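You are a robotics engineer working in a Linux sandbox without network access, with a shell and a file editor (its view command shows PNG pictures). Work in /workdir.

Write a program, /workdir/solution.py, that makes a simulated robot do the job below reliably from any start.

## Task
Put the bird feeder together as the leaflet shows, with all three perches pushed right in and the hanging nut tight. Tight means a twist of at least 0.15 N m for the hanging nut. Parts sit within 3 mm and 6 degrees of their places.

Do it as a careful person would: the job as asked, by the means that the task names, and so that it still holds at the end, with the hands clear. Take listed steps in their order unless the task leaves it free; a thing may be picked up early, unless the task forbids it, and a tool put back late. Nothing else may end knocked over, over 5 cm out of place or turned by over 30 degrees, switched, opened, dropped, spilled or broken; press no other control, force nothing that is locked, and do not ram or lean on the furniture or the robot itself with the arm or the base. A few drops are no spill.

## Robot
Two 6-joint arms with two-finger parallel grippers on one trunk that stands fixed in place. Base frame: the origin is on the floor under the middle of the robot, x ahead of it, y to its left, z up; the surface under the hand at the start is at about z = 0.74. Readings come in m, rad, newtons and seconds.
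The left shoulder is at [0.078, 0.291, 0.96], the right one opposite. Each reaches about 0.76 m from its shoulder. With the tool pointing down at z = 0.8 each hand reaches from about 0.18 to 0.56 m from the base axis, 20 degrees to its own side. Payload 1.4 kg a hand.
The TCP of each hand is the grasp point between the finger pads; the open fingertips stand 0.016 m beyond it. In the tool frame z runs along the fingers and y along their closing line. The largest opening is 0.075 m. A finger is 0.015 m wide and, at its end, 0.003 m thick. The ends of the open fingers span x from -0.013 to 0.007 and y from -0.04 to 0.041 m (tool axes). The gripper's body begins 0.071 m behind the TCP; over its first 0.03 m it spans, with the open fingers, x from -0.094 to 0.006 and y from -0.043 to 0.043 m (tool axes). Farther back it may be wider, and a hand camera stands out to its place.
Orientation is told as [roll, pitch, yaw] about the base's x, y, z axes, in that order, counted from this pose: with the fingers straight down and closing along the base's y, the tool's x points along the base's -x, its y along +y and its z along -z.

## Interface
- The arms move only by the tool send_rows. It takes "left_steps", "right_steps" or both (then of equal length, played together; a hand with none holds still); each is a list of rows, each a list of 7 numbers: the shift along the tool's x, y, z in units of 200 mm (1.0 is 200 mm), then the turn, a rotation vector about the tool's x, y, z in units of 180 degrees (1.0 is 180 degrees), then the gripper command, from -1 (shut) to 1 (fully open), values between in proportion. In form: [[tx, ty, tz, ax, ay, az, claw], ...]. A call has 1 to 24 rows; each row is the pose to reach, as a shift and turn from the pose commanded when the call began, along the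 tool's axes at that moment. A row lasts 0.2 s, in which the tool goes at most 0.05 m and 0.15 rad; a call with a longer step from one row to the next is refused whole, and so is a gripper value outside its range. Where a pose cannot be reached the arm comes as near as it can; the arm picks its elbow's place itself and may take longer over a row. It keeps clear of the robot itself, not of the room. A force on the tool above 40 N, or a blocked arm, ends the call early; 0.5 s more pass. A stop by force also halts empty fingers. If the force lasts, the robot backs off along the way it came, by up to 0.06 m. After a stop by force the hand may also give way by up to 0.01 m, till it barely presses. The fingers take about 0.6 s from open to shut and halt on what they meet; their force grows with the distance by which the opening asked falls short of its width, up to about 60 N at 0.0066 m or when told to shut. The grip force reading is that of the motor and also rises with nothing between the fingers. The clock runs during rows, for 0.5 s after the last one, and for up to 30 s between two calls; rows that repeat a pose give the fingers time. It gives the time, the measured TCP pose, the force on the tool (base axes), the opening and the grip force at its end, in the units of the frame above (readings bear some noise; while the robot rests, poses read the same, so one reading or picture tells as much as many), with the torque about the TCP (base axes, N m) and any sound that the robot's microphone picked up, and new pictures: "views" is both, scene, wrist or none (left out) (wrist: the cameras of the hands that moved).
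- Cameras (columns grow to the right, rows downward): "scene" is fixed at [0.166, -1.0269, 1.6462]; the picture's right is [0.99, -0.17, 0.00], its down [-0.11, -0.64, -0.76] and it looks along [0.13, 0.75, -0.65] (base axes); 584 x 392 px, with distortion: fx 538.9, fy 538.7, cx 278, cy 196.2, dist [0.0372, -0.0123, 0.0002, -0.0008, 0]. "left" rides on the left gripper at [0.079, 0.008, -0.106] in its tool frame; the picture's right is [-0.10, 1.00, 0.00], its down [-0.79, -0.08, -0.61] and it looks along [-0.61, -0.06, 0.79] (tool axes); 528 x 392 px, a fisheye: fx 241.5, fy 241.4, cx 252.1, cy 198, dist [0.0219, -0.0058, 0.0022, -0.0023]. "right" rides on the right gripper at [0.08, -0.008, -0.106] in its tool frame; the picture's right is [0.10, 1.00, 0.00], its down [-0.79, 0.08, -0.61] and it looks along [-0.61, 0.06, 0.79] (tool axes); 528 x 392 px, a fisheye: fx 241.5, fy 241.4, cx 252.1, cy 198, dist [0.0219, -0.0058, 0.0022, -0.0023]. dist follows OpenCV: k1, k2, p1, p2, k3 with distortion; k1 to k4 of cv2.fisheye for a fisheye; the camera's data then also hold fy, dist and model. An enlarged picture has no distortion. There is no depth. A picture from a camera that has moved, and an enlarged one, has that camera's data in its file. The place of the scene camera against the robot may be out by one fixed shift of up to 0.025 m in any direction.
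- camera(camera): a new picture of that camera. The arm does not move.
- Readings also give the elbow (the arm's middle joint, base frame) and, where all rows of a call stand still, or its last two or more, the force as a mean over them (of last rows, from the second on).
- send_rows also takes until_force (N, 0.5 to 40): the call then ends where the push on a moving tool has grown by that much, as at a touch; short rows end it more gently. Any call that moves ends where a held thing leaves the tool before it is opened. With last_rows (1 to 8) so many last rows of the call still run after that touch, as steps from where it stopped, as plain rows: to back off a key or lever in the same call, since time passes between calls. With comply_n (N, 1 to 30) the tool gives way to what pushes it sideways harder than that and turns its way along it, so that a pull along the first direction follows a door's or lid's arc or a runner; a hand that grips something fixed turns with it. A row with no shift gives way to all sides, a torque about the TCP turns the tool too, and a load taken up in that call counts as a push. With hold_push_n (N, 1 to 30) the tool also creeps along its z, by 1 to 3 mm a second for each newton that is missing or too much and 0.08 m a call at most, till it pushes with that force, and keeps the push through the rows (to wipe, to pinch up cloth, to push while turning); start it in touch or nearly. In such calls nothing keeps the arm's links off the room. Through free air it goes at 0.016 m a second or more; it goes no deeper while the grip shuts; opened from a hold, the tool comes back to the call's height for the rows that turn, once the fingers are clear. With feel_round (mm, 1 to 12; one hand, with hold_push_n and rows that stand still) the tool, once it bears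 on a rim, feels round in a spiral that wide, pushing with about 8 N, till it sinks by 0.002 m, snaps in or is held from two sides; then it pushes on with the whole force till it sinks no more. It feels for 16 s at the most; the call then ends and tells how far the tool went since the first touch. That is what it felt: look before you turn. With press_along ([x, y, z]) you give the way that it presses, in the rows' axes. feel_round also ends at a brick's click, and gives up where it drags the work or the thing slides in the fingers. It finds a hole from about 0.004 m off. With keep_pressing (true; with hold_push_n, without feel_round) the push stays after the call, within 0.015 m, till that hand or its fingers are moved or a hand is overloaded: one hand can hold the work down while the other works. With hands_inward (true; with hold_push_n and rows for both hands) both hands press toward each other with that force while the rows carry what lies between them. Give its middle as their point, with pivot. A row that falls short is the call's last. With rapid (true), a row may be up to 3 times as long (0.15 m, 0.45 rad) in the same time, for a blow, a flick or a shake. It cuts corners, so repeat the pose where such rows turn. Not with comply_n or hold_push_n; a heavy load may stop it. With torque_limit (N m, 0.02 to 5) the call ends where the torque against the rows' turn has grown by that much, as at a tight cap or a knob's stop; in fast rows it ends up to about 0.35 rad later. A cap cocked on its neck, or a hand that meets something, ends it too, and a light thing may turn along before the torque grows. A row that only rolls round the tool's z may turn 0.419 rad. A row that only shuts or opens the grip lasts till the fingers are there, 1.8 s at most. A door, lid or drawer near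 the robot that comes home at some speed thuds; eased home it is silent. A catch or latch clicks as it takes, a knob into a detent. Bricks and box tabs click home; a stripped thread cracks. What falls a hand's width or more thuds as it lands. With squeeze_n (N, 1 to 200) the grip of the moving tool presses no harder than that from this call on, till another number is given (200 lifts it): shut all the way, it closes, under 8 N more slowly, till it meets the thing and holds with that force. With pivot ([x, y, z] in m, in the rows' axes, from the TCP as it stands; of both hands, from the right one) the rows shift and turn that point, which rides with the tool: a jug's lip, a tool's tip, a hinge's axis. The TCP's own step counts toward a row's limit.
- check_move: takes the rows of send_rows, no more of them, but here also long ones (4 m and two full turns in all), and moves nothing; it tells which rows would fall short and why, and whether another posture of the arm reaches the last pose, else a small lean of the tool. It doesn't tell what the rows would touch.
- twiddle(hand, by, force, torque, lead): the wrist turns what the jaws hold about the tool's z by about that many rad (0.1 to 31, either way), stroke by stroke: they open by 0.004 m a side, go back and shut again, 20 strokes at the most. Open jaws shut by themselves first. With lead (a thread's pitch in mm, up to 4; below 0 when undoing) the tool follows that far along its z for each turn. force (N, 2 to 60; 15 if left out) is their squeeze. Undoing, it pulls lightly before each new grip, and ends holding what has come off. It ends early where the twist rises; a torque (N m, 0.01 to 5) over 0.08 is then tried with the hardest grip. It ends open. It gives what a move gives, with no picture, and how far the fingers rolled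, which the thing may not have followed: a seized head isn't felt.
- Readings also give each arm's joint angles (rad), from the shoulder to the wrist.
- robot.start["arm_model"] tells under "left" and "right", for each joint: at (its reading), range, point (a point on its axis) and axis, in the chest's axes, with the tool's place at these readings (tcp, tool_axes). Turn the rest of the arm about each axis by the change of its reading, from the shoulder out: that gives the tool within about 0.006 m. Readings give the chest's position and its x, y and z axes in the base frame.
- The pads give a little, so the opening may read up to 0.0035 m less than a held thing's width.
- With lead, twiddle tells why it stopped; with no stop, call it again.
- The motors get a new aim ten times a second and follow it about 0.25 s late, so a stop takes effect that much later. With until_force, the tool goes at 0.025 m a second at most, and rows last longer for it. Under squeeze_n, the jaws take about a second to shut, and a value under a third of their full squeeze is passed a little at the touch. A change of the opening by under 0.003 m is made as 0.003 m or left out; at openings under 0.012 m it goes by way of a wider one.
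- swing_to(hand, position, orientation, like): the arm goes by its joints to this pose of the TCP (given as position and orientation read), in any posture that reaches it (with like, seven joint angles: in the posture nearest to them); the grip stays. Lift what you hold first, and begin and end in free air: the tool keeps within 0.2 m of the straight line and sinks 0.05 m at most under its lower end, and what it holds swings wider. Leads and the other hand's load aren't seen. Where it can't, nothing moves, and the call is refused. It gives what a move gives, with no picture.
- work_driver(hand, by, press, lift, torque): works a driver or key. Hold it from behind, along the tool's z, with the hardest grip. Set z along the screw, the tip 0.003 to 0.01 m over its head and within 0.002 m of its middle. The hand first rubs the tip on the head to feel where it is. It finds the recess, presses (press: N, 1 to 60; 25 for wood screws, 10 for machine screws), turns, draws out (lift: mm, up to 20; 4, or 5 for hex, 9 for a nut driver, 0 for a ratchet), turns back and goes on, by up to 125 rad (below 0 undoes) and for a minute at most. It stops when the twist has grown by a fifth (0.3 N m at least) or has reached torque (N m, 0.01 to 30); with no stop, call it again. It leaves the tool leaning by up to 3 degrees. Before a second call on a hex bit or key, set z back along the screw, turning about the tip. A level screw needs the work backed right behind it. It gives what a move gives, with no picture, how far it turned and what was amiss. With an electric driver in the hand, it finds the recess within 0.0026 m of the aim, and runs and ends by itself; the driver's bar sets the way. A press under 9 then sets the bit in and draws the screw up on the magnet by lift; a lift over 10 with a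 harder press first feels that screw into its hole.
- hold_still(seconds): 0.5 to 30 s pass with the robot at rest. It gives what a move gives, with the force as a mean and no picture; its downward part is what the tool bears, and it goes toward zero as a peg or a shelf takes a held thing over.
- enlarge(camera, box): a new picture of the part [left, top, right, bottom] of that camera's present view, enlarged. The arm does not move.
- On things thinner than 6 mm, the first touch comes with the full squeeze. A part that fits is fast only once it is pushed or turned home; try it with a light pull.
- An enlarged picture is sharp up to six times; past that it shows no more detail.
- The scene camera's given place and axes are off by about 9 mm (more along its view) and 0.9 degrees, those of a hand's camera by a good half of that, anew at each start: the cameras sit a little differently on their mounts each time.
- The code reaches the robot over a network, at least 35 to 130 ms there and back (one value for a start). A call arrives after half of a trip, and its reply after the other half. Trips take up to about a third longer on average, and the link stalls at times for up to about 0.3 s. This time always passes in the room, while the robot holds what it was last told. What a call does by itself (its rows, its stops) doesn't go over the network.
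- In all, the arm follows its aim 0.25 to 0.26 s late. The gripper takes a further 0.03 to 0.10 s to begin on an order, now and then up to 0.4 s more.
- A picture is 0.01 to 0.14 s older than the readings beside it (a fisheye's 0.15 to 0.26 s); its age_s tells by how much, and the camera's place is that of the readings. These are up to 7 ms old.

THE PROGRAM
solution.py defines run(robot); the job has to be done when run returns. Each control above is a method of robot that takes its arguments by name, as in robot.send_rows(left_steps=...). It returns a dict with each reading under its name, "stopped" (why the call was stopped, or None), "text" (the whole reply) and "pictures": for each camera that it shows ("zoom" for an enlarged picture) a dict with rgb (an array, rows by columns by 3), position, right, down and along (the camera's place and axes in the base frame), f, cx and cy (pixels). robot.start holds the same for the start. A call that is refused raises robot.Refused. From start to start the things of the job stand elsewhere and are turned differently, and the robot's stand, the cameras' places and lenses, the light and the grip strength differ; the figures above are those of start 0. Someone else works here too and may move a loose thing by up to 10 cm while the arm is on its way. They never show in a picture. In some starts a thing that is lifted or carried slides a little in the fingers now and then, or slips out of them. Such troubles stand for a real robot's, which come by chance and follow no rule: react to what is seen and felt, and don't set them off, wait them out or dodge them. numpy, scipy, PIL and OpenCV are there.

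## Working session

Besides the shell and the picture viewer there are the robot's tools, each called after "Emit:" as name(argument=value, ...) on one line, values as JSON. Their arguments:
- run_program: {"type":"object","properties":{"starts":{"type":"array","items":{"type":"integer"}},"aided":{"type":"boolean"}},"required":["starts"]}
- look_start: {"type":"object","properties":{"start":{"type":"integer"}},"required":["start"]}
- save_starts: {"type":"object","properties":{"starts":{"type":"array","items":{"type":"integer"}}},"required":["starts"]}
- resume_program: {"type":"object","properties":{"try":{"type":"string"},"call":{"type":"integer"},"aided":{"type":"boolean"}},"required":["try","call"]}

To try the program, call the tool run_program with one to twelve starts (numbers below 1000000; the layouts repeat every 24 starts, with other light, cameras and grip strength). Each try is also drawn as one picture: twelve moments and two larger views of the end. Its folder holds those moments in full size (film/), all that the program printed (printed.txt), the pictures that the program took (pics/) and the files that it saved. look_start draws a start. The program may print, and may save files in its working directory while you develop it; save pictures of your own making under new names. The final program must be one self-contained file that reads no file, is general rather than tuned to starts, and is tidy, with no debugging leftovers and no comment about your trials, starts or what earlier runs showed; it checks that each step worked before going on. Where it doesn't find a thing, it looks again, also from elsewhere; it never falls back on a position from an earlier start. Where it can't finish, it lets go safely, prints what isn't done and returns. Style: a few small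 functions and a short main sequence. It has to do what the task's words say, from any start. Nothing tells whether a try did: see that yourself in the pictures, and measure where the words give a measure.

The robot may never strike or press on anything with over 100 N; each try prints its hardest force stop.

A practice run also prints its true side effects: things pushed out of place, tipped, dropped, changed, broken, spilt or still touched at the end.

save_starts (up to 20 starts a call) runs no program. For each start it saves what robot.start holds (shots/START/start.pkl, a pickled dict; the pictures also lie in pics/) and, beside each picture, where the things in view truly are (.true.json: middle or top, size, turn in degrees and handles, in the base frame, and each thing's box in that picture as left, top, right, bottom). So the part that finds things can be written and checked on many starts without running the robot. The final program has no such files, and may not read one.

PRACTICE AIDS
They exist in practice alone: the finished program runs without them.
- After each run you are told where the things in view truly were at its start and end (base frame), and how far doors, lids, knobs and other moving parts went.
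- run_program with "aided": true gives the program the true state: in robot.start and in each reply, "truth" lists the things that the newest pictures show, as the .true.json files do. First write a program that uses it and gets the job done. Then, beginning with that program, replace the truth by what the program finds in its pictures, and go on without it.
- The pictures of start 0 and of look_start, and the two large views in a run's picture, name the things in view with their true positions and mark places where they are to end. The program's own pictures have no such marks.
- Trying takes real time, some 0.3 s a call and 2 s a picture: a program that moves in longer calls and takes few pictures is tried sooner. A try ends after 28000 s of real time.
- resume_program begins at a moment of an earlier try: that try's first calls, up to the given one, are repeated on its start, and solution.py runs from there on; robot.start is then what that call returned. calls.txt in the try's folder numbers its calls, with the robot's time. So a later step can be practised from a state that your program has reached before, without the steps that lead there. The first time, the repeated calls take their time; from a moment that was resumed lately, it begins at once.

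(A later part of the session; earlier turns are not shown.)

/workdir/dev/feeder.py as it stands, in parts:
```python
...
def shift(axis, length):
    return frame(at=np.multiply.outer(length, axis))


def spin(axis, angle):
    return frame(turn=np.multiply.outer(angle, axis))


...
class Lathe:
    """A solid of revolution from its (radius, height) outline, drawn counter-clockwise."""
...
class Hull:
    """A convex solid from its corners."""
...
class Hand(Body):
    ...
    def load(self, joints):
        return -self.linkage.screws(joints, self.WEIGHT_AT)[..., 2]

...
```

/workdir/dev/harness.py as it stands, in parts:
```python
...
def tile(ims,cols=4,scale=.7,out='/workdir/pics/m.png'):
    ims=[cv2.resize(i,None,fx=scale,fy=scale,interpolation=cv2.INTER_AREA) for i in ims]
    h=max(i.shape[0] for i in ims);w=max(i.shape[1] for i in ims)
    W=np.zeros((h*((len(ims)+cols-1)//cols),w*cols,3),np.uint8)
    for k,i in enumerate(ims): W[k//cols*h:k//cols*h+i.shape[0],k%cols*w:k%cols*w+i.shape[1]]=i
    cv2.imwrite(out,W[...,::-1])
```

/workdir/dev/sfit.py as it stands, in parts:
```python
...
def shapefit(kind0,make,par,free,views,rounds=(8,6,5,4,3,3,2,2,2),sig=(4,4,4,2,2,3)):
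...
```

```bash
cd /workdir; cat src/d_arm.py
```

```text
# ---------------------------------------------------------------- moving

class Arm(Hand):
    """Drives one arm. `aim` is where its motors are told to be; they stick within FRICTION of it."""
    FRICTION = array([0.0015, 0.0045, 0.0035, 0.0065, 0.005, 0.004])

    def __init__(self, bench, side):
        super().__init__(bench.belief, bench.robot.start, side)
        self.bench, self.claw, self.force = bench, 1.0, np.zeros(3)
        self.read(tool_pose(bench.robot.start, side))
        self.aim = self.joints

    @property
    def other(self):
        return next(arm for arm in self.bench.arms if arm is not self)

    @property
    def held(self):
        return [part for part in self.bench.parts if part.known and part.rides_on(self)]

    def send(self, aims, loaded=False, **options):
        """Plays joint aims as rows; gives why they were stopped, if they were. Under load the lead is kept."""
        steps = twist_between(SAME, inv(self.linkage.forward(self.aim)) @ self.linkage.forward(array(aims)))
        rows = np.c_[steps[:, :3] / 0.2, steps[:, 3:] / pi, np.full(len(steps), self.claw)]
        reply = self.bench.note(self.bench.robot.send_rows(**{self.side + "_steps": rows.tolist()}, **options))
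        lead = aims[-1] - self.joints
        if reply["stopped"]:
            lead = 0 * lead
        self.aim = self.joints + (lead if loaded else np.clip(lead, -self.FRICTION, self.FRICTION))
        return reply["stopped"]

    def follow(self, path, pace=1.0, **options):
        """Follows a dense path of joint angles at a share of the top speed, aiming ahead by each joint's friction."""
        if not np.isfinite(path).all():
            raise Trouble("the %s arm cannot reach" % self.side)
        steps = twist_between(*(self.linkage.forward(p) for p in (path[:-1], path[1:])))
        effort = np.max([norm(steps[:, :3]) / 0.04, norm(steps[:, 3:]) / 0.12, abs(np.diff(path, axis=0)).max(1) / 0.17], 0)
        clock = np.r_[0, np.cumsum(effort / pace + 1e-9)]
        count = int(clock[-1]) + 1
        ticks = np.r_[0.4, np.arange(1, count), count - 0.4, count] if count > 1 else np.ones(1)
        marks = np.stack([np.interp(np.r_[0, ticks] / count * clock[-1], clock, joint) for joint in path.T], 1)
        lead, aims = self.aim - self.joints, []
        for before, joints in zip(marks, marks[1:]):
            lead = np.where(abs(joints - before) > 0.0007, np.sign(joints - before) * self.FRICTION, lead)
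            aims.append(joints + lead)
        aims += aims[-1:] * (3 if count > 3 else 1)
        for first in range(0, len(aims), 22):
            if stopped := self.send(aims[first:first + 22], first + 22 < len(aims), **options):
                return stopped
        return None

    def line(self, goal):
        """The joint angles along the straight way to this pose."""
        path = self.joints_for(nudge(self.pose, np.linspace(0, 1, 25)[:, None] * twist_between(self.pose, goal)))
        return np.vstack([self.joints, path[1:]])

    def glide(self, goal, pace=0.4, **options):
        return self.follow(self.line(goal), pace, **options)

    def settle(self, goal, within=0.5 * MM, pace=0.4):
        """Glides to a pose, and again until the readings agree."""
        for _ in range(4):
            miss = twist_between(self.pose, goal)
            if max(norm(miss[:3]), 0.08 * norm(miss[3:])) < within:
                return
            if stopped := self.glide(goal, pace):
                raise Trouble("the %s arm was stopped: %s" % (self.side, stopped))

    def grip(self, gap, squeeze=30):
        """Opens the fingers to this gap, or shuts them with this force."""
        self.claw = float(np.clip(2 * gap / OPEN - 1, -1, 1))
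        self.send([self.aim] * (3 if gap else 6), loaded=True, squeeze_n=squeeze)

    def balls(self, joints, gap):
        """Spheres round hand and arm, some room to spare included: their centres for each posture, and radii."""
        links = frame(self.values[:3]) @ self.linkage.links(joints + self.bias(joints))
        finger = FINGER_BALLS + [0, gap / 2, 0, 0]
        hand = np.vstack([finger, finger * [1, -1, 1, 1], PALM_BALLS + [0, 0, 0, 0.002]])
        points, outward = self.linkage.points, self.linkage.axes[4]
        centres = [apply(links[:, 5] @ self.linkage.tool, hand[:, :3]),
                   apply(links[:, 3], array([self.linkage.wrist + 0.068 * outward, points[3] + 0.045 * outward])),
                   apply(links[:, 2], np.linspace(points[2], points[3], 5)),
                   apply(links[:, 1], np.linspace(points[1], points[2], 4)[1:3])]
        return np.concatenate(centres, 1), np.r_[hand[:, 3], np.full(9, 0.052)]

    def clearance(self, joints, gap, carrying=True):
        """For each posture, the least room between this arm with what it holds and everything else."""
        centres, radii = self.balls(joints, gap)
        held = self.held
        if held and carrying:
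            skin = apply(inv(self.pose), np.vstack([apply(part.pose, part.kind.skin) for part in held]))
            centres = np.concatenate([centres, apply(self.pose_at(joints), skin)], 1)
            radii = np.r_[radii, np.zeros(len(skin))]
        theirs, sizes = self.other.balls(self.other.joints[None], self.other.gap)
        apart = cdist(centres.reshape(-1, 3), theirs[0]) - sizes
        room = np.minimum(self.bench.distance(centres, held), apart.min(1).reshape(centres.shape[:2]))
        return (room - radii).min(1)

    def leeway(self, joints):
        """How far each posture is from the joints' limits and from a stretched elbow."""
        low, high = self.linkage.limits.T + [[0, 0, 0.25, 0, 0, 0], [0] * 6]
        return np.nan_to_num(np.minimum(joints - low, high - joints).min(-1), nan=-1)

    def rate(self, poses, gap):
        """Marks from 0 to 1 for each row of stations: 0 if one is out of reach or touches something."""
        joints = self.joints_for(poses.reshape(-1, 4, 4)).reshape(poses.shape[:-2] + (6,))
        marks = np.clip((self.leeway(joints).min(-1) - 0.04) / 0.3, 0, 1) ** 0.5
        marks *= abs(np.diff(np.nan_to_num(joints), axis=-2)).max((-1, -2), initial=0) < 1
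        for station in range(poses.shape[-3])[::-1]:
            alive = marks > 0
            if alive.any():
                room = self.clearance(joints[alive, station], gap, carrying=False)
                marks[alive] *= np.clip(room / 0.004, 0, 1) ** 0.3
        return marks

    def route(self, goal, room=0.02):
        """A dense path to these joint angles that keeps this room, or as much as its ends allow."""
        ends, dice = array([self.joints, goal]), np.random.default_rng(0)
        tips, tight = self.pose_at(ends), self.clearance(ends, self.gap) - 0.002

        def is_free(path):
            away = cdist(self.pose_at(path)[:, :3, 3], tips[:, :3, 3])
            return self.clearance(path, self.gap) >= np.minimum((tight + 0.15 * away).min(1), room)

        def between(a, b):
            return np.linspace(a, b, int(abs(a - b).max() / 0.025) + 2)

        if is_free(between(*ends)).all():
            return between(*ends)
        raised = [self.joints_for(chain(shift(Z, np.linspace(0.03, 0.24, 8)), tip)) for tip in tips]
        mixed = ends[0] + dice.uniform(0, 1, (300, 6)) * (ends[1] - ends[0]) + dice.normal(0, 0.3, (300, 6))
        nodes = np.vstack([*raised, mixed])
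        nodes = nodes[self.leeway(nodes) > 0.04]
        nodes = np.vstack([ends, nodes[is_free(nodes)][:90]])
        cost, proven = cdist(nodes, nodes) + 0.2, set()
        for _ in range(400):
            before, way = dijkstra(cost, indices=0, return_predecessors=True)[1], [1]
            while before[way[0]] >= 0:
                way.insert(0, before[way[0]])
            if len(way) == 1:
                break
            for a, b in set(zip(way, way[1:])) - proven:
                if not is_free(between(nodes[a], nodes[b])).all():
                    cost[a, b] = cost[b, a] = 0
                    break
                proven.add((a, b))
            else:
                return np.vstack([between(nodes[a], nodes[b]) for a, b in zip(way, way[1:])])
        raise Trouble("no free way for the %s arm" % self.side)

    def travel(self, goal):
        """Goes to a pose through free air."""
        joints = self.joints_for(goal)
        if self.leeway(joints) < 0:
            raise Trouble("the %s arm cannot reach" % self.side)
        if stopped := self.follow(self.route(joints), 0.7 if self.held else 1):
            raise Trouble("the %s arm was stopped: %s" % (self.side, stopped))


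class Bench:
    """The robot, its arms, the parts, and the room round them."""
    PLATFORM = array([(-0.2, -0.44, 0.80), (0.168, 0.44, 0.862)])
    SIDES = 0.56

    def __init__(self, robot):
        self.robot, self.belief = robot, Belief()
        self.parts = [Part(self.belief, kind) for kind in (DISH, ROOF, COLLAR, CONE, TUBE, PERCH, PERCH, PERCH, NUT)]
        self.dish, self.roof, self.collar, self.cone, self.tube, *self.perches, self.nut = self.parts
        self.arms = self.left, self.right = Arm(self, "left"), Arm(self, "right")
        self.board, self.cradles = array([(0.17, -0.5), (0.7, 0.5)]), []
        self.floor = BOARD + 0.09                          # until the parts are found, all stay above the tallest

    def note(self, reply):
        for arm in self.arms:
            arm.read(tool_pose(reply, arm.side))
            arm.gap, arm.force = reply[arm.side + "_finger_gap"], array(reply[arm.side + "_force"])
        return reply

    def distance(self, points, ignored=(), room=True):
        """How far points are from the parts and cradles, and from the board, platform, leaflet and side tables."""
        cylinders = [(part.pose @ pose, *sizes) for part in self.parts if part.known and part not in ignored
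                     for pose, *sizes in part.kind.bulk] + self.cradles
        x, y, z = np.moveaxis(points, -1, 0)
        least = np.full(z.shape, np.inf)
        if room:
            leaflet = np.maximum((self.board[1, 0] if self.floor == BOARD else 0.5) + 0.3 * (z - BOARD) - x, z - 1.02)
            platform = norm(np.maximum(np.maximum(self.PLATFORM[0] - points, points - self.PLATFORM[1]), 0))
            least = np.min([z - self.floor, leaflet + 0.01, platform, np.maximum(self.SIDES - abs(y), z - 0.98)], 0)
        for pose, radius, low, high in cylinders:
            u, v, w = np.moveaxis(apply(inv(pose), points), -1, 0)
            out, beyond = np.sqrt(u * u + v * v) - radius, np.maximum(low - w, w - high)
            corner = np.sqrt(out * out + beyond * beyond)
            least = np.minimum(least, np.where((out > 0) & (beyond > 0), corner, np.maximum(out, beyond)))
        return least
```

```bash
cd /workdir; cat src/e_look.py; cat dev/harness.py; cat solution.py
```

```text
# ---------------------------------------------------------------- finding the parts

AGREE = 0.55


def margin(arm, part):
    """How far from its believed place a part may show to this camera."""
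    jacobian = part.seen_from(arm.camera)[:3]
    return 0.006 + 2.5 * np.sqrt(np.linalg.eigvalsh(jacobian @ arm.belief.cov @ jacobian.T).max())


def photograph(arm, part=None):
    """A picture from the hand's camera, enlarged on where the part may be; None if that is out of view."""
    if part is None:
        data = arm.bench.robot.camera(camera=arm.side)["pictures"][arm.side]
    else:
        points = apply(inv(arm.camera.pose) @ part.pose, part.kind.skin)
        usable = arm.lens.shows(points) & (unit(points)[:, 2] > 0.55)
        if usable.mean() < 0.4:
            return None
        pixels = arm.lens.pixels(points[usable])
        border = (margin(arm, part) / norm(points[usable]) * arm.lens.focal[0])[:, None]
        low, high = (pixels - border).min(0), (pixels + border).max(0)
        half = np.clip((high - low).max() / 2, 44, 150)
        middle = np.clip((low + high) / 2, half, arm.lens.size - half - 1)
        corners = np.r_[middle - half, middle + half].astype(int).tolist()
        data = arm.bench.robot.enlarge(camera=arm.side, box=corners)["pictures"]["zoom"]
    picture = Picture(data)
    arm.read(picture.read_pose @ inv(arm.mount))
    return picture


def blockers(arm, part=None):
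    """The solids that may hide the part from this camera, with their poses in the camera's frame."""
    found = [solid for hand in arm.bench.arms for solid in hand.solids()]
    eye = arm.camera.pose[:3, 3]
    for other in arm.bench.parts:
        if other.known and other is not part and not other.kind.clear:
            if part is None or norm(np.cross(other.middle - eye, unit(part.middle - eye))) < (
                    other.kind.radius + 1.5 * part.kind.radius):
                found.append((other.kind.solids, other.pose))
    return [(solids, inv(arm.camera.pose) @ pose) for solids, pose in found]


def measure(arm, part, picture, yaws=(0,)):
    """Finds the part in the picture near where it is believed, at one of these turns, and updates the belief."""
    camera, kind, hiding = arm.camera.pose, part.kind, blockers(arm, part)
    crop = Crop(picture, kind, inv(camera) @ part.pose, margin(arm, part))

    def expected():
        rows, sight = both(camera).T @ part.seen_from(arm.camera), (inv(camera) @ part.pose)[:3, 3]
        noise = np.diag(np.repeat([0.12 * MM, 0.15 * MM / kind.radius], 3) ** 2)
        noise[:3, :3] += np.outer(sight, sight) * 0.004 ** 2
        return rows, rows @ arm.belief.cov @ rows.T + noise

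    if len(yaws) > 1:
        turns = frame(part.middle, np.multiply.outer(yaws, Z)) @ frame(-part.middle) @ part.pose
        part.local = turns[scan(crop, kind, inv(camera) @ turns, expected()[1], hiding)[0]]
    prior, (jacobian, doubt) = inv(camera) @ part.pose, expected()
    _, pose, left_open = scan(crop, kind, prior[None], doubt, hiding)
    pose, information, agreement = fit(crop, kind, sift(crop, kind, pose, left_open, hiding), prior, doubt, hiding)
    twist = twist_between(prior, pose)
    seen = agreement > AGREE and twist @ solve(doubt, twist) < 40
    if seen:
        arm.belief.update(jacobian, doubt, twist, information)
    return seen


def look(arm, part):
    """Looks at a part; if it isn't as believed, allows that it was pushed or has slid. Tells whether it was seen."""
    picture = photograph(arm, part)
    if picture is None:
        return False
    if measure(arm, part, picture):
        return True
    before = arm.belief.cov.copy()
    part.loosen(spread(6, 6, 0, 0, 0, 8 if part.kind.period else 0) if part.parent is None else spread(4, 4, 4, 6, 6, 6))
    if measure(arm, part, photograph(arm, part) or picture):
        return True
    arm.belief.cov = before
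    return False


def search(arm, wanted, picture):
    """Looks over the board from where the hand is for those of these parts whose place isn't known."""
    bench = arm.bench
    for part in wanted:
        if part.known:
            continue
        kind = part.kind
        height = 0.015 if kind is DISH else apply(kind.rest, kind.middle)[2]
        spots = colour_spots(from_above(picture, arm.camera.pose, height, blockers(arm)), kind)
        places = np.dstack([GRID, np.full(spots.shape, BOARD + 0.015)])
        spots[bench.distance(places, room=False) < 0.006] = 0
        spots[(abs(GRID - bench.board.mean(0)) > np.ptp(bench.board, axis=0) / 2 + 0.03).any(-1)] = 0
        for _ in range(2):
            if spots.max() < 0.12:
                break
            place = GRID.reshape(-1, 2)[spots.argmax()]
            spots[norm(GRID - place) < max(0.03, 0.7 * kind.radius)] = 0
            part.rest(*place, 0, 4 + 0.12 * kind.radius / MM)
            aim_along(arm, part)
            close = photograph(arm, part)
            part.known = bool(close) and measure(arm, part, close, np.arange(0, kind.period + 1e-3, 10 * DEG))
            if part.known:
                break


def aim_along(arm, part):
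    """Notes that a part's place was read off this camera's picture, so that it shares the camera's errors."""
    change = np.eye(len(arm.belief.cov))
    carried = (lever(part.pose[:3, 3] - arm.camera.pose[:3, 3]) @ arm.camera.jacobian())[:3]
    sight = part.pose[:3, 3] - arm.camera.pose[:3, 3]
    change[part.errors][:2] += (carried - np.outer(sight / sight[2], carried[2]))[:2]
    arm.belief.cov = change @ arm.belief.cov @ change.T


def hand_poses(at, yaws, tilts, rolls=0.0):
    """Poses of the tool at a point; with a positive tilt the camera rises over that point."""
    return chain(frame(at), spin(Z, yaws), FINGERS_DOWN, spin(Y, tilts), spin(X, rolls))


def lookouts(arm):
    side = 1 if arm.side == "left" else -1
    return [hand_poses((x, side * y, z), side * yaw, tilt)[0] for x, y, z, yaw, tilt in (
        (0.38, 0.22, 1.04, -0.4, -0.35), (0.3, 0.33, 1.0, 0, -0.05), (0.45, 0.33, 1.0, 0, -0.3),
        (0.3, 0.12, 1.0, -0.5, -0.05))]


def park(arm):
    home = lookouts(arm)[1]
    if norm(twist_between(arm.pose, home)[:3]) > 0.04:
        arm.travel(home)


def viewpoints(arm, part, distance, room=0.03):
    """Poses from which the camera sees the part beside the fingers, and the joint angles for them."""
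    centre = part.pose[:3, 3] if part.kind is DISH else part.middle
    aimed = frame(-arm.mount[:3, 3] - distance * unit(array([-0.25, 0, 1])))
    poses = hand_poses(centre, angles(18), np.arange(-0.7, 0.61, 0.16), (-0.4, 0, 0.4)) @ aimed
    joints = arm.joints_for(poses)
    fit_ones = np.flatnonzero(arm.leeway(joints) > 0.1)
    fit_ones = fit_ones[arm.clearance(joints[fit_ones], arm.gap) > room]
    return poses[fit_ones], joints[fit_ones]


def calibrate(arm):
    """Looks at the dish from postures far apart, which shows the errors of the arm's joints and camera."""
    dish, visited = arm.bench.dish, [arm.joints]
    for distance in (0.3, 0.3, 0.26, 0.26, 0.22, 0.22):
        poses, joints = viewpoints(arm, dish, distance)
        if len(poses):
            novelty = cdist(joints, visited).min(1) - 0.25 * norm(joints - arm.joints)
            arm.travel(poses[novelty.argmax()])
            visited.append(arm.joints)
            look(arm, dish)


def outline_board(bench, greys):
    """Puts the board where these maps from above are grey, with other colours round it."""
    size = (BOARD_SIZE / 0.0025).astype(int)
    kernel = np.pad(np.ones(size), 12, constant_values=-2)
    score = cv2.filter2D(np.sign(np.sum(greys, 0)).astype(np.float32), -1, kernel, borderType=cv2.BORDER_CONSTANT)
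    bench.board = GRID.reshape(-1, 2)[score.argmax()] + np.outer((-0.5, 0.5), BOARD_SIZE)


def sweep(bench, wanted):
    """Searches for these parts from one lookout after another."""
    for arm, pose in [(arm, pose) for arm in bench.arms for pose in lookouts(arm)]:
        if not all(part.known for part in wanted):
            park(arm.other)
            arm.travel(pose)
            search(arm, wanted, photograph(arm))
    for part in wanted:
        if not part.known:
            raise Trouble("cannot find the " + part.kind.name)


def survey(bench):
    """Learns the errors of both arms, and finds the board and all parts."""
    for arm in bench.arms:
        arm.grip(0)
        park(arm)
    sweep(bench, [bench.dish])
    greys = []
    for arm in bench.arms:
        park(arm.other)
        calibrate(arm)
        for pose in lookouts(arm)[:2]:
            arm.travel(pose)
            colour = from_above(photograph(arm), arm.camera.pose, 0, blockers(arm))
            greys.append(np.where(norm(colour) < 0.25, 1.5, -1.0 * (colour[..., 0] < 9)))
    outline_board(bench, greys)
    bench.floor = BOARD
    sweep(bench, bench.parts)
"dev only: logs, checkpoints"
import sys,os,pickle,io,time,traceback,glob,json
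import numpy as np, cv2
import feeder as F
from feeder import *
np.set_printoptions(precision=2,suppress=True,linewidth=220)
KINDS={k.name:k for k in (DISH,CONE,COLLAR,PERCH,TUBE,ROOF,NUT)}
class G: n=0; t=0; logf=None; bench=None; truth=None; pic=None; last={}; quiet=False
def log(*a):
    s='%4d %6.1f '%(G.n,G.t)+' '.join(str(x) for x in a)
    if G.logf: G.logf.write(s+'\n'); G.logf.flush()
    elif not G.quiet: print(s)
F.log=log
class Spy:
    def __init__(s,robot): s._r=robot; s.start=robot.start; s.Refused=robot.Refused
    def __getattr__(s,name):
        f=getattr(s._r,name)
        def call(**k):
            try: r=f(**k)
            except s._r.Refused as e:
                log('REFUSED',name,str(e)[:300]); raise
            G.n+=1; G.t=r.get('time',G.t); G.reply=r
            if r.get('truth'): G.truth=r['truth']
            if r.get('pictures'): G.pic={k:v for k,v in list(r['pictures'].values())[0].items() if k!='rgb'}
            txt=r.get('text','')
            extra=[l for l in txt.split('\n') if l and not l.startswith(('time','left_','right_','chest','truth')) and 'joints allow' not in l] if name not in('enlarge','camera') else []
            if r.get('stopped') or (extra and G.verbose): log('  reply',name,r.get('stopped'),extra)
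            return r
        return call
G.verbose=True
class Pk(pickle.Pickler):
    def persistent_id(s,o):
        if isinstance(o,F.Kind): return o.name
        if isinstance(o,Spy) or o is getattr(G.bench,'robot',0): return 'robot'
        if isinstance(o,np.ndarray) and o.ndim==3 and o.size>1e5: return 'none'
class Up(pickle.Unpickler):
    def persistent_load(s,k): return s.robot if k=='robot' else None if k=='none' else KINDS[k]
def dump(o,f):
    with open(f,'wb') as h: Pk(h).dump(o)
def undump(f,robot=None):
    u=Up(open(f,'rb')); u.robot=robot; return u.load()
def mark(name,*extra):
    dump((G.bench,G.n,extra),f'ck_{name}.pkl'); log('MARK',name,'call',G.n)
def overlay(pic,kind,pose,hiding,pose0=None):
    im=np.clip(pic.rgb,0,255).astype(np.uint8); k=528/len(im); im=cv2.resize(im,(528,528),interpolation=cv2.INTER_CUBIC)
    for P,cols in ((pose0,((0,255,255),)*2),(pose,((255,0,0),(0,0,255)))):
        if P is None: continue
        e=Edges(pic,kind,P,hiding,(7 if P is pose else 14)/k)
        if len(e.points)==0: continue
        for u,o in zip(e.project(P)[0],e.outline): cv2.circle(im,tuple(np.round(((u+.5)*k-.5)*16).astype(int).tolist()),18,cols[0] if o else cols[1],-1,cv2.LINE_AA,4)
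    return im
_fit,_measure=F.fit,F.measure
def fit_(picture,kind,pose,prior,doubt,blockers):
    r=_fit(picture,kind,pose,prior,doubt,blockers); G.last=dict(crop=picture,pose=r[0],info=r[1],agree=r[2],prior=prior,doubt=doubt,hiding=blockers,size=picture.size); return r
def measure_(arm,part,picture,*a,**k):
    if G.logf: dump((arm.bench,arm.side,arm.bench.parts.index(part),G.pic,a),f'm/{G.n:04d}.pkl')
    t=time.time(); ok=_measure(arm,part,picture,*a,**k); L=G.last
    tw=twist_between(L['prior'],L['pose']); w=both(arm.camera.pose)@tw*np.repeat([1e3,1/DEG],3)
    G.line='%s %s %s agree %.2f chi %.1f size %d'%(arm.side[0].upper(),part.kind.name,'ok' if ok else 'NO',L['agree'],tw@solve(L['doubt'],tw),L['size'])
    log('see',G.line,w.round(1),'%.1fs'%(time.time()-t))
    G.im=overlay(L['crop'],part.kind,L['pose'],L['hiding'],L['prior'])
    cv2.putText(G.im,'%d %s'%(G.n,G.line),(3,18),0,.55,(255,255,0),2)
    if G.logf: cv2.imwrite(f'm/{G.n:04d}.jpg',G.im[...,::-1])
    return ok
F.fit,F.measure=fit_,measure_
def report(b):
    for a in b.arms:
        sd=np.sqrt(np.diag(b.belief.cov))
        log(a.side,'base',a.values[:3]*1e3,'off',a.values[3:9]/DEG,'sd',sd[a.errors][3:9]/DEG,'sag',a.values[9:15]/DEG,'cam',twist_between(a.mount,a.camera.local)*np.repeat([1e3,1/DEG],3),'sd',sd[a.camera.errors]*np.repeat([1e3,1/DEG],3))
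    for p in b.parts: log(p.kind.name,p.known,(p.middle*1e3).round(1),'z axis',p.pose[:3,2],'yaw %.1f'%(np.arctan2(p.pose[1,0],p.pose[0,0])/DEG))
    log('board',b.board.round(3).tolist())
def begin(robot,ck=None):
    os.makedirs('m',exist_ok=True); G.logf=open('log.txt','w'); spy=Spy(robot); G.n=0; G.truth=robot.start.get('truth')
    if ck:
        G.bench,G.n,G.extra=undump(ck,spy); log('resumed',ck)
    else: G.bench=Bench(spy)
    return G.bench
def guarded(f,*a):
    try: f(*a)
    except Exception:
        log(traceback.format_exc()); print(traceback.format_exc()[-700:])
def snap(cam,name,box=None):
    r=G.bench.robot.enlarge(camera=cam,box=box) if box else G.bench.robot.camera(camera=cam)
    cv2.imwrite(name+'.jpg',list(r['pictures'].values())[0]['rgb'][...,::-1])
def scene(P,size,name):
    if not hasattr(G,'sc'): G.sc=G.bench.robot.camera(camera='scene')['pictures']['scene']
    c=G.sc; x=array([c['right'],c['down'],c['along']])@(array(P)-c['position']); u=x[:2]/x[2]*c['f']+[c['cx'],c['cy']]; w=size*c['f']/x[2]/2
    box=[int(max(0,u[0]-w*1.3)),int(max(0,u[1]-w)),int(min(583,u[0]+w*1.3)),int(min(391,u[1]+w))]
    try: snap('scene',name,box)
    except Exception: pass
def load_pic(run,ref):
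    for f in sorted(glob.glob(run+'/pics/*.json')):
        d=json.load(open(f))
        if 'f' in d and all(np.allclose(d[k],ref[k]) for k in ('f','cx','cy','position','age_s')): break
    else: raise KeyError
    d['rgb']=cv2.imread(f[:-4]+'png')[...,::-1].copy(); return Picture(d)
def replay(run,n):
    b,side,i,ref,a=undump(f'{run}/m/{n:04d}.pkl'); arm=getattr(b,side); G.n=n
    return b,arm,b.parts[i],load_pic(run,ref),a
def tile(ims,cols=4,scale=.7,out='/workdir/pics/m.png'):
    ims=[cv2.resize(i,None,fx=scale,fy=scale,interpolation=cv2.INTER_AREA) for i in ims]
    h=max(i.shape[0] for i in ims);w=max(i.shape[1] for i in ims)
    W=np.zeros((h*((len(ims)+cols-1)//cols),w*cols,3),np.uint8)
    for k,i in enumerate(ims): W[k//cols*h:k//cols*h+i.shape[0],k%cols*w:k%cols*w+i.shape[1]]=i
    cv2.imwrite(out,W[...,::-1])
import sys; sys.path.insert(0,'/workdir/dev')
from harness import *
F.AGREE=.42
def collect(b):
    for part in (b.cone,b.tube,b.roof,b.perches[0],b.nut):
        arm=b.left if part.middle[1]>0 else b.right
        park(arm.other); dirs=[]
        for k in range(5):
            aimed=frame(-arm.mount[:3,3]-(.19 if part.kind.radius>.04 else .17)*unit(array([-.25,0,1])))
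            P=hand_poses(part.middle,angles(18),np.arange(-1.1,.61,.1),(-.9,-.6,-.3,0,.3,.6,.9))@aimed
            J=arm.joints_for(P); ok=np.flatnonzero(arm.leeway(J)>.1); ok=ok[arm.clearance(J[ok],arm.gap)>.02]; P,J=P[ok],J[ok]
            d=unit((P@arm.mount)[:,:3,3]-part.middle)
            sc=d[:,2] if not dirs else cdist(d,dirs).min(1)
            i=(sc-.08*norm(J-arm.joints)).argmax(); dirs.append(d[i])
            try: arm.travel(P[i])
            except Trouble as e: log(e); continue
            p0=arm.pose[:3,3]; pic=photograph(arm,part)
            if pic: pickle.dump((pic,arm.camera.pose,part.pose),open(f'v_{part.kind.name}_{k}.pkl','wb')); log(part.kind.name,k,'creep',(arm.pose[:3,3]-p0)*1e3)
def run(robot):
    b=begin(robot,'/workdir/runs/009_start8/ck_survey.pkl'); guarded(collect,b); report(b)
```

```bash
cd /workdir; cat dev/sfit.py; cat dev/fake.py; cat build.py; cat ov.py; ls runs; ls runs/010_start8 | head -50; cat shots/8/pics/*scene*.true.json | head -80
```

```text
from harness import *
from types import SimpleNamespace as NS
def show(crop,kind,T,n=500,sp=5,gain=1.):
    im=cv2.resize(np.clip(crop.rgb*gain,0,255).astype(np.uint8),(n,n),interpolation=cv2.INTER_CUBIC); k=n/len(crop.rgb); e=Edges(crop,kind,T,[],sp)
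    for u,o in zip(e.project(T)[0],e.outline): cv2.circle(im,tuple(np.round(((u+.5)*k-.5)*16).astype(int).tolist()),14,(255,0,0) if o else (0,0,255),-1,cv2.LINE_AA,4)
    return im
def shapefit(kind0,make,par,free,views,rounds=(8,6,5,4,3,3,2,2,2),sig=(4,4,4,2,2,3)):
    import copy
    from scipy.spatial import cKDTree
    def K(p): k=copy.copy(kind0); k.solids=make(NS(**p)); return k
    par=dict(par); Ts=[];crops=[];P0=[]
    for pic,C,P in views:
        T=inv(C)@P; D=both(C).T@spread(*sig)@both(C); k=K(par); crop=Crop(pic,k,T,.012)
        _,T1,D2=scan(crop,k,T[None],D,[]); T1=sift(crop,k,T1,D2,[]); Ts.append(T1); crops.append(Crop(pic,k,T1,.003)); P0.append((T,inv(D)))
    nf=len(free)
    for reach in rounds:
        H=np.zeros((nf+6*len(Ts),)*2); g=np.zeros(len(H)); k=K(par); Kd=[K({**par,f:par[f]+1e-4}) for f in free]; ag=[]
        for i,(crop,T) in enumerate(zip(crops,Ts)):
            e=Edges(crop,k,T,[],4.00317); q,n,w=e.match(T,reach,k.colour); eye=inv(T)[:3,3]; step=max(norm(eye-k.middle)/crop.focal*4.00317,.6*MM)
            f=lambda P:((crop.pixels(apply(T,P))-q)*n).sum(1); r=f(e.points); J=np.zeros((len(r),nf+6))
            for j,kd in enumerate(Kd):
                Q=np.concatenate([x.edges(eye,step)[0] for x in kd.solids]); dd,ix=cKDTree(Q).query(e.points); J[:,j]=np.where(dd<1e-6,(f(Q[ix])-r)/1e-4,0)
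            J[:,nf:]=(crop.rates(T,e.points)*n[...,None]).sum(1); ag.append(np.average((abs(r)<1.2)*w,weights=.3+e.outline))
            w=.2*w/(max(.6,reach*.25)**2+r*r); ix=np.r_[:nf,nf+6*i:nf+6*i+6]
            H[np.ix_(ix,ix)]+=J.T@(J*w[:,None]); g[ix]+=J.T@(w*r); H[np.ix_(ix[nf:],ix[nf:])]+=P0[i][1]; g[ix[nf:]]+=P0[i][1]@twist_between(P0[i][0],T)
        H[:nf,:nf]+=np.eye(nf)*1; d=-solve(H,g)
        for f,x in zip(free,d): par[f]+=x
        Ts=[nudge(T,d[nf+6*i:nf+6*i+6]) for i,T in enumerate(Ts)]
    print(kind0.name,{k:round(float(v),2) for k,v in par.items()},'\n sd',np.sqrt(np.diag(inv(H)))[:nf],'agree',array(ag),'\n range ratio',(array([norm(T[:3,3])/norm(p[0][:3,3]) for T,p in zip(Ts,P0)])*100).round(1))
    return par,[show(c,K(par),T) for c,T in zip(crops,Ts)]
def V(name,ix,run='010_start8'): return [pickle.load(open(f'/workdir/runs/{run}/v_{name}_{i}.pkl','rb')) for i in ix]
"a kinematic stand-in for smoke tests"
from harness import *
class Fake:
    class Refused(Exception): pass
    def __init__(s,n):
        s.start=pickle.load(open(f'/workdir/shots/{n}/start.pkl','rb')); s.T={h:tool_pose(s.start,h) for h in('left','right')}; s.r=dict(s.start,stopped=None,text='',pictures={})
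        s.mount={h:inv(s.T[h])@Picture(s.start['pictures'][h]).read_pose for h in s.T}
    def send_rows(s,**k):
        for h in s.T:
            if h+'_steps' in k:
                R=array(k[h+'_steps']); P=frame(R[:,:3]*.2,R[:,3:6]*pi); d=twist_between(np.r_[SAME[None],P[:-1]],P)
                assert len(R)<=24 and norm(d[:,:3]).max()<.05 and norm(d[:,3:]).max()<.15,(len(R),d)
                s.T[h]=s.T[h]@P[-1]; s.r[h+'_position']=s.T[h][:3,3]; s.r[h+'_orientation']=Rotation.from_matrix(s.T[h][:3,:3]@FINGERS_DOWN[:3,:3]).as_euler('xyz'); s.r[h+'_finger_gap']=(R[-1,6]+1)/2*.075
        return s.r
    def camera(s,camera):
        C=s.T[camera]@s.mount[camera]; return dict(pictures={camera:dict(s.start['pictures'][camera],position=C[:3,3],right=C[:3,0],down=C[:3,1],along=C[:3,2])})
    def enlarge(s,camera,box):
        assert 0<=box[0]<box[2]<=528 and 0<=box[1]<box[3]<=392,box
        return dict(pictures={'zoom':s.camera(camera)['pictures'][camera]})
import sys,glob
src=''.join(open(f).read() for f in sorted(glob.glob('/workdir/src/[a-y]_*.py')))
open('/workdir/dev/feeder.py','w').write(src)
if 'final' in sys.argv: open('/workdir/solution.py','w').write(src)
import sys,glob; sys.path.insert(0,'/workdir/dev')
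from harness import tile,cv2
run=glob.glob('/workdir/runs/'+sys.argv[1])[0]; cols,scale=int(sys.argv[2]),float(sys.argv[3]); ims=[]
for a in sys.argv[4:]:
    f=f'{run}/m/{int(a):04d}.jpg' if a.isdigit() else (glob.glob(f'{run}/{a}')+glob.glob(f'{run}/{a}.jpg')+glob.glob(f'{run}/pics/{a}.png'))[0]
    im=cv2.imread(f)[...,::-1].copy()
    if not a.isdigit(): cv2.putText(im,a,(3,18),0,.55,(255,255,0),2)
    ims.append(im)
tile(ims,cols,scale)
003_start1
004_start1
005_start8
006_start1
006_start8
007_start1
007_start8
008_start13
008_start8
009_start8
010_start8
calls.txt
film
film.png
log.txt
m
pics
printed.txt
solution.py
v_cone_0.pkl
v_cone_1.pkl
v_cone_2.pkl
v_cone_3.pkl
v_cone_4.pkl
v_nut_0.pkl
v_nut_1.pkl
v_nut_2.pkl
v_nut_3.pkl
v_nut_4.pkl
v_perch_0.pkl
v_perch_1.pkl
v_perch_2.pkl
v_perch_3.pkl
v_perch_4.pkl
v_roof_0.pkl
v_roof_1.pkl
v_roof_2.pkl
v_roof_3.pkl
v_roof_4.pkl
v_tube_0.pkl
v_tube_1.pkl
v_tube_2.pkl
v_tube_3.pkl
v_tube_4.pkl
{"time_s": 0.0, "things": [{"name": "feeder dish", "centre": [0.407, -0.002, 0.84], "size": [0.146, 0.146, 0.182], "yaw": -90.0, "tilt": 0, "foot_top_z": [0.749, 0.931], "box": [186, 123, 265, 231]}, {"name": "seed cone", "centre": [0.361, 0.169, 0.762], "size": [0.038, 0.036, 0.027], "yaw": 133.0, "tilt": 0, "foot_top_z": [0.749, 0.776], "box": [222, 263, 246, 287]}, {"name": "port collar", "centre": [0.288, 0.284, 0.778], "size": [0.091, 0.079, 0.059], "yaw": 103.0, "tilt": 0, "foot_top_z": [0.749, 0.808], "box": [242, 303, 303, 365]}, {"name": "perch", "centre": [0.319, -0.173, 0.763], "size": [0.012, 0.012, 0.074], "yaw": -90.0, "tilt": 90, "foot_top_z": [0.757, 0.769], "box": [265, 151, 301, 159]}, {"name": "perch", "centre": [0.32, -0.233, 0.763], "size": [0.012, 0.012, 0.074], "yaw": -90.0, "tilt": 90, "foot_top_z": [0.757, 0.769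], "box": [268, 137, 302, 144]}, {"name": "perch", "centre": [0.32, -0.293, 0.763], "size": [0.012, 0.012, 0.074], "yaw": -90.0, "tilt": 90, "foot_top_z": [0.757, 0.769], "box": [271, 123, 296, 129]}, {"name": "seed tube", "centre": [0.474, 0.31, 0.791], "size": [0.055, 0.055, 0.085], "yaw": 110.0, "tilt": 0, "foot_top_z": [0.749, 0.834], "box": [103, 290, 157, 364]}, {"name": "feeder roof", "centre": [0.245, 0.015, 0.765], "size": [0.11, 0.11, 0.033], "yaw": -120.0, "tilt": 0, "foot_top_z": [0.749, 0.782], "box": [282, 200, 342, 241]}, {"name": "hanging nut", "centre": [0.525, -0.381, 0.758], "size": [0.031, 0.026, 0.043], "yaw": 7.0, "tilt": 110, "foot_top_z": [0.738, 0.778], "box": [203, 100, 215, 111]}, {"name": "bird feeder parts board", "centre": [0.387, -0.002, 0.751], "size": [0.84, 0.34, 0.022], "yaw": -90.0, "tilt": 0, "foot_top_z": [0.74, 0.761], "box": [50, 98, 333, 403]}]}
```

View /workdir/start0/pics/000_scene.png

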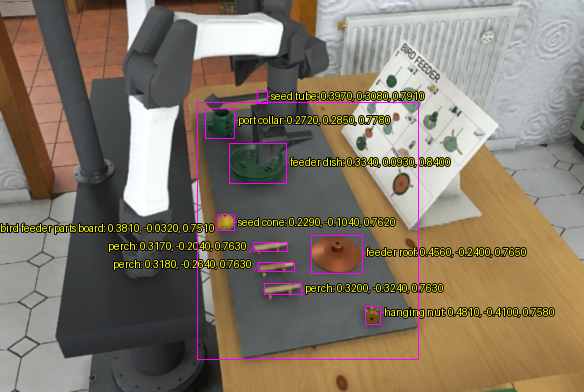

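```bash
cd /workdir; ls runs/009_start8/v_*; cat > dev/t_collar.py <<'E'
import sys; sys.path.insert(0,'/workdir/dev')
from sfit import *
def make(p):
    S=THIRDS@shift(Z,p.sz*MM)@LYING
    Pt=THIRDS@spin(Z,pi/3)@shift(Z,p.pz*MM)@LYING
    return ([Lathe([(p.rb,0),(p.r,0),(p.r,p.h),(p.rs,p.h),(p.rs,57),(p.rs-1,59),(p.ri,59)])]
      +[Lathe([(0,24),(p.sr,24),(p.sr,p.so),(p.sc,p.so),(4.1,p.so-1),(4.1,29),(0,29)],s) for s in S]
      +[Hull(box((25,p.fo),(-p.fw,p.fw),(0,p.fh)),t) for t in THIRDS])
par=dict(rb=21,r=28,h=49.8,rs=23.9,ri=20.4,sr=7.7,so=47.9,sc=5.06,sz=25,fo=43.8,fw=2.3,fh=21,pz=40)
import glob
views=[pickle.load(open(f,'rb')) for f in sorted(glob.glob('/workdir/runs/009_start8/v_collar_*.pkl'))]
par,ims=shapefit(COLLAR,make,par,['r','h','rs','ri','sr','so','sc','sz','fo','fw','fh'],views)
tile(ims,3,1.0)
E
python3 dev/t_collar.py
```

```text
runs/009_start8/v_collar_0.pkl
runs/009_start8/v_collar_1.pkl
runs/009_start8/v_collar_2.pkl
runs/009_start8/v_collar_3.pkl
runs/009_start8/v_collar_4.pkl
runs/009_start8/v_cone_0.pkl
runs/009_start8/v_cone_1.pkl
collar {'rb': 21.0, 'r': 28.09, 'h': 49.82, 'rs': 23.89, 'ri': 20.36, 'sr': 7.76, 'so': 48.16, 'sc': 4.74, 'sz': 24.18, 'fo': 43.84, 'fw': 2.71, 'fh': 20.79, 'pz': 40.0} 
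 sd [0.03 0.03 0.03 0.03 0.02 0.05 0.06 0.04 0.06 0.04 0.13] agree [0.78 0.76 0.82 0.67 0.86] 
 range ratio [102.  101.3 103.1 103.  104.6]
```

View /workdir/pics/m.png

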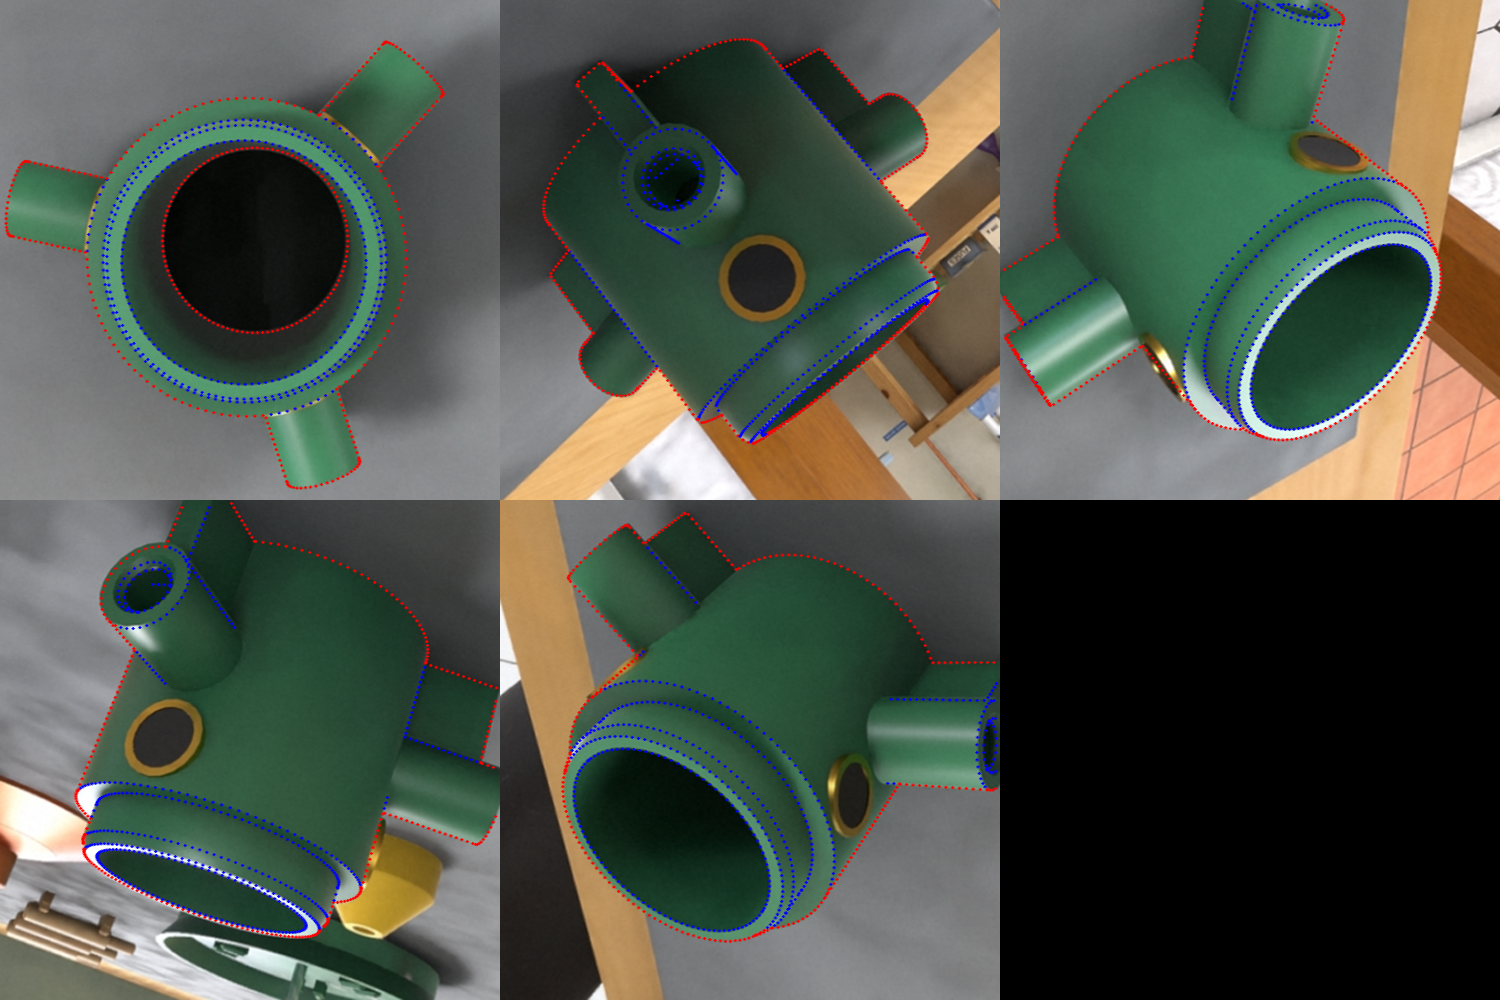

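```bash
cd /workdir; cat > dev/t_collar.py <<'E'
import sys; sys.path.insert(0,'/workdir/dev')
from sfit import *
def make(p):
    S=THIRDS@shift(Z,p.sz*MM)@LYING
    Pt=THIRDS@shift(Z,p.pz*MM)@LYING
    return ([Lathe([(p.rb,0),(p.r,0),(p.r,p.h),(p.rs,p.h),(p.rs,57),(p.rs-1,59),(p.ri,59)])]
      +[Lathe([(0,24),(p.sr,24),(p.sr,p.so),(p.sc,p.so),(p.sb,p.so-p.sd),(p.sb,29),(0,29)],s) for s in S]
      +[Lathe([(0,26),(p.pr,26),(p.pr,p.po),(p.pi,p.po),(p.pi,p.po-.3),(0,p.po-.3)],s) for s in Pt]
      +[Hull(box((25,p.fo),(-p.fw,p.fw),(0,p.fh)),t) for t in THIRDS])
par=dict(rb=20.4,r=28,h=49.8,rs=23.9,ri=20.4,sr=7.75,so=48,sc=5.3,sb=4.1,sd=1.5,sz=24,fo=43.8,fw=2.5,fh=20,pz=41,pr=6,po=29,pi=4.8)
import glob
views=[pickle.load(open(f,'rb')) for f in sorted(glob.glob('/workdir/runs/009_start8/v_collar_*.pkl'))]
par,ims=shapefit(COLLAR,make,par,['rb','r','h','rs','ri','sr','sc','sb','sd','sz','fo','fw','pz','pr','po','pi'],views)
pic,C,P=views[1]
tile([ims[1][50:350,50:350],ims[3][:300,:300],ims[2][:300,200:]],3,1.6)
E
python3 dev/t_collar.py
```

```text
collar {'rb': 20.39, 'r': 27.96, 'h': 49.93, 'rs': 23.79, 'ri': 20.23, 'sr': 7.93, 'so': 48.0, 'sc': 5.47, 'sb': 4.02, 'sd': 1.52, 'sz': 23.81, 'fo': 43.73, 'fw': 2.68, 'fh': 20.0, 'pz': 41.1, 'pr': 5.48, 'po': 28.67, 'pi': 5.49} 
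 sd [0.04 0.02 0.03 0.02 0.02 0.02 0.04 0.05 0.08 0.03 0.05 0.04 0.03 0.03 0.03 0.02] agree [0.94 0.79 0.85 0.8  0.87] 
 range ratio [101.7 101.2 102.8 102.8 104.3]
```

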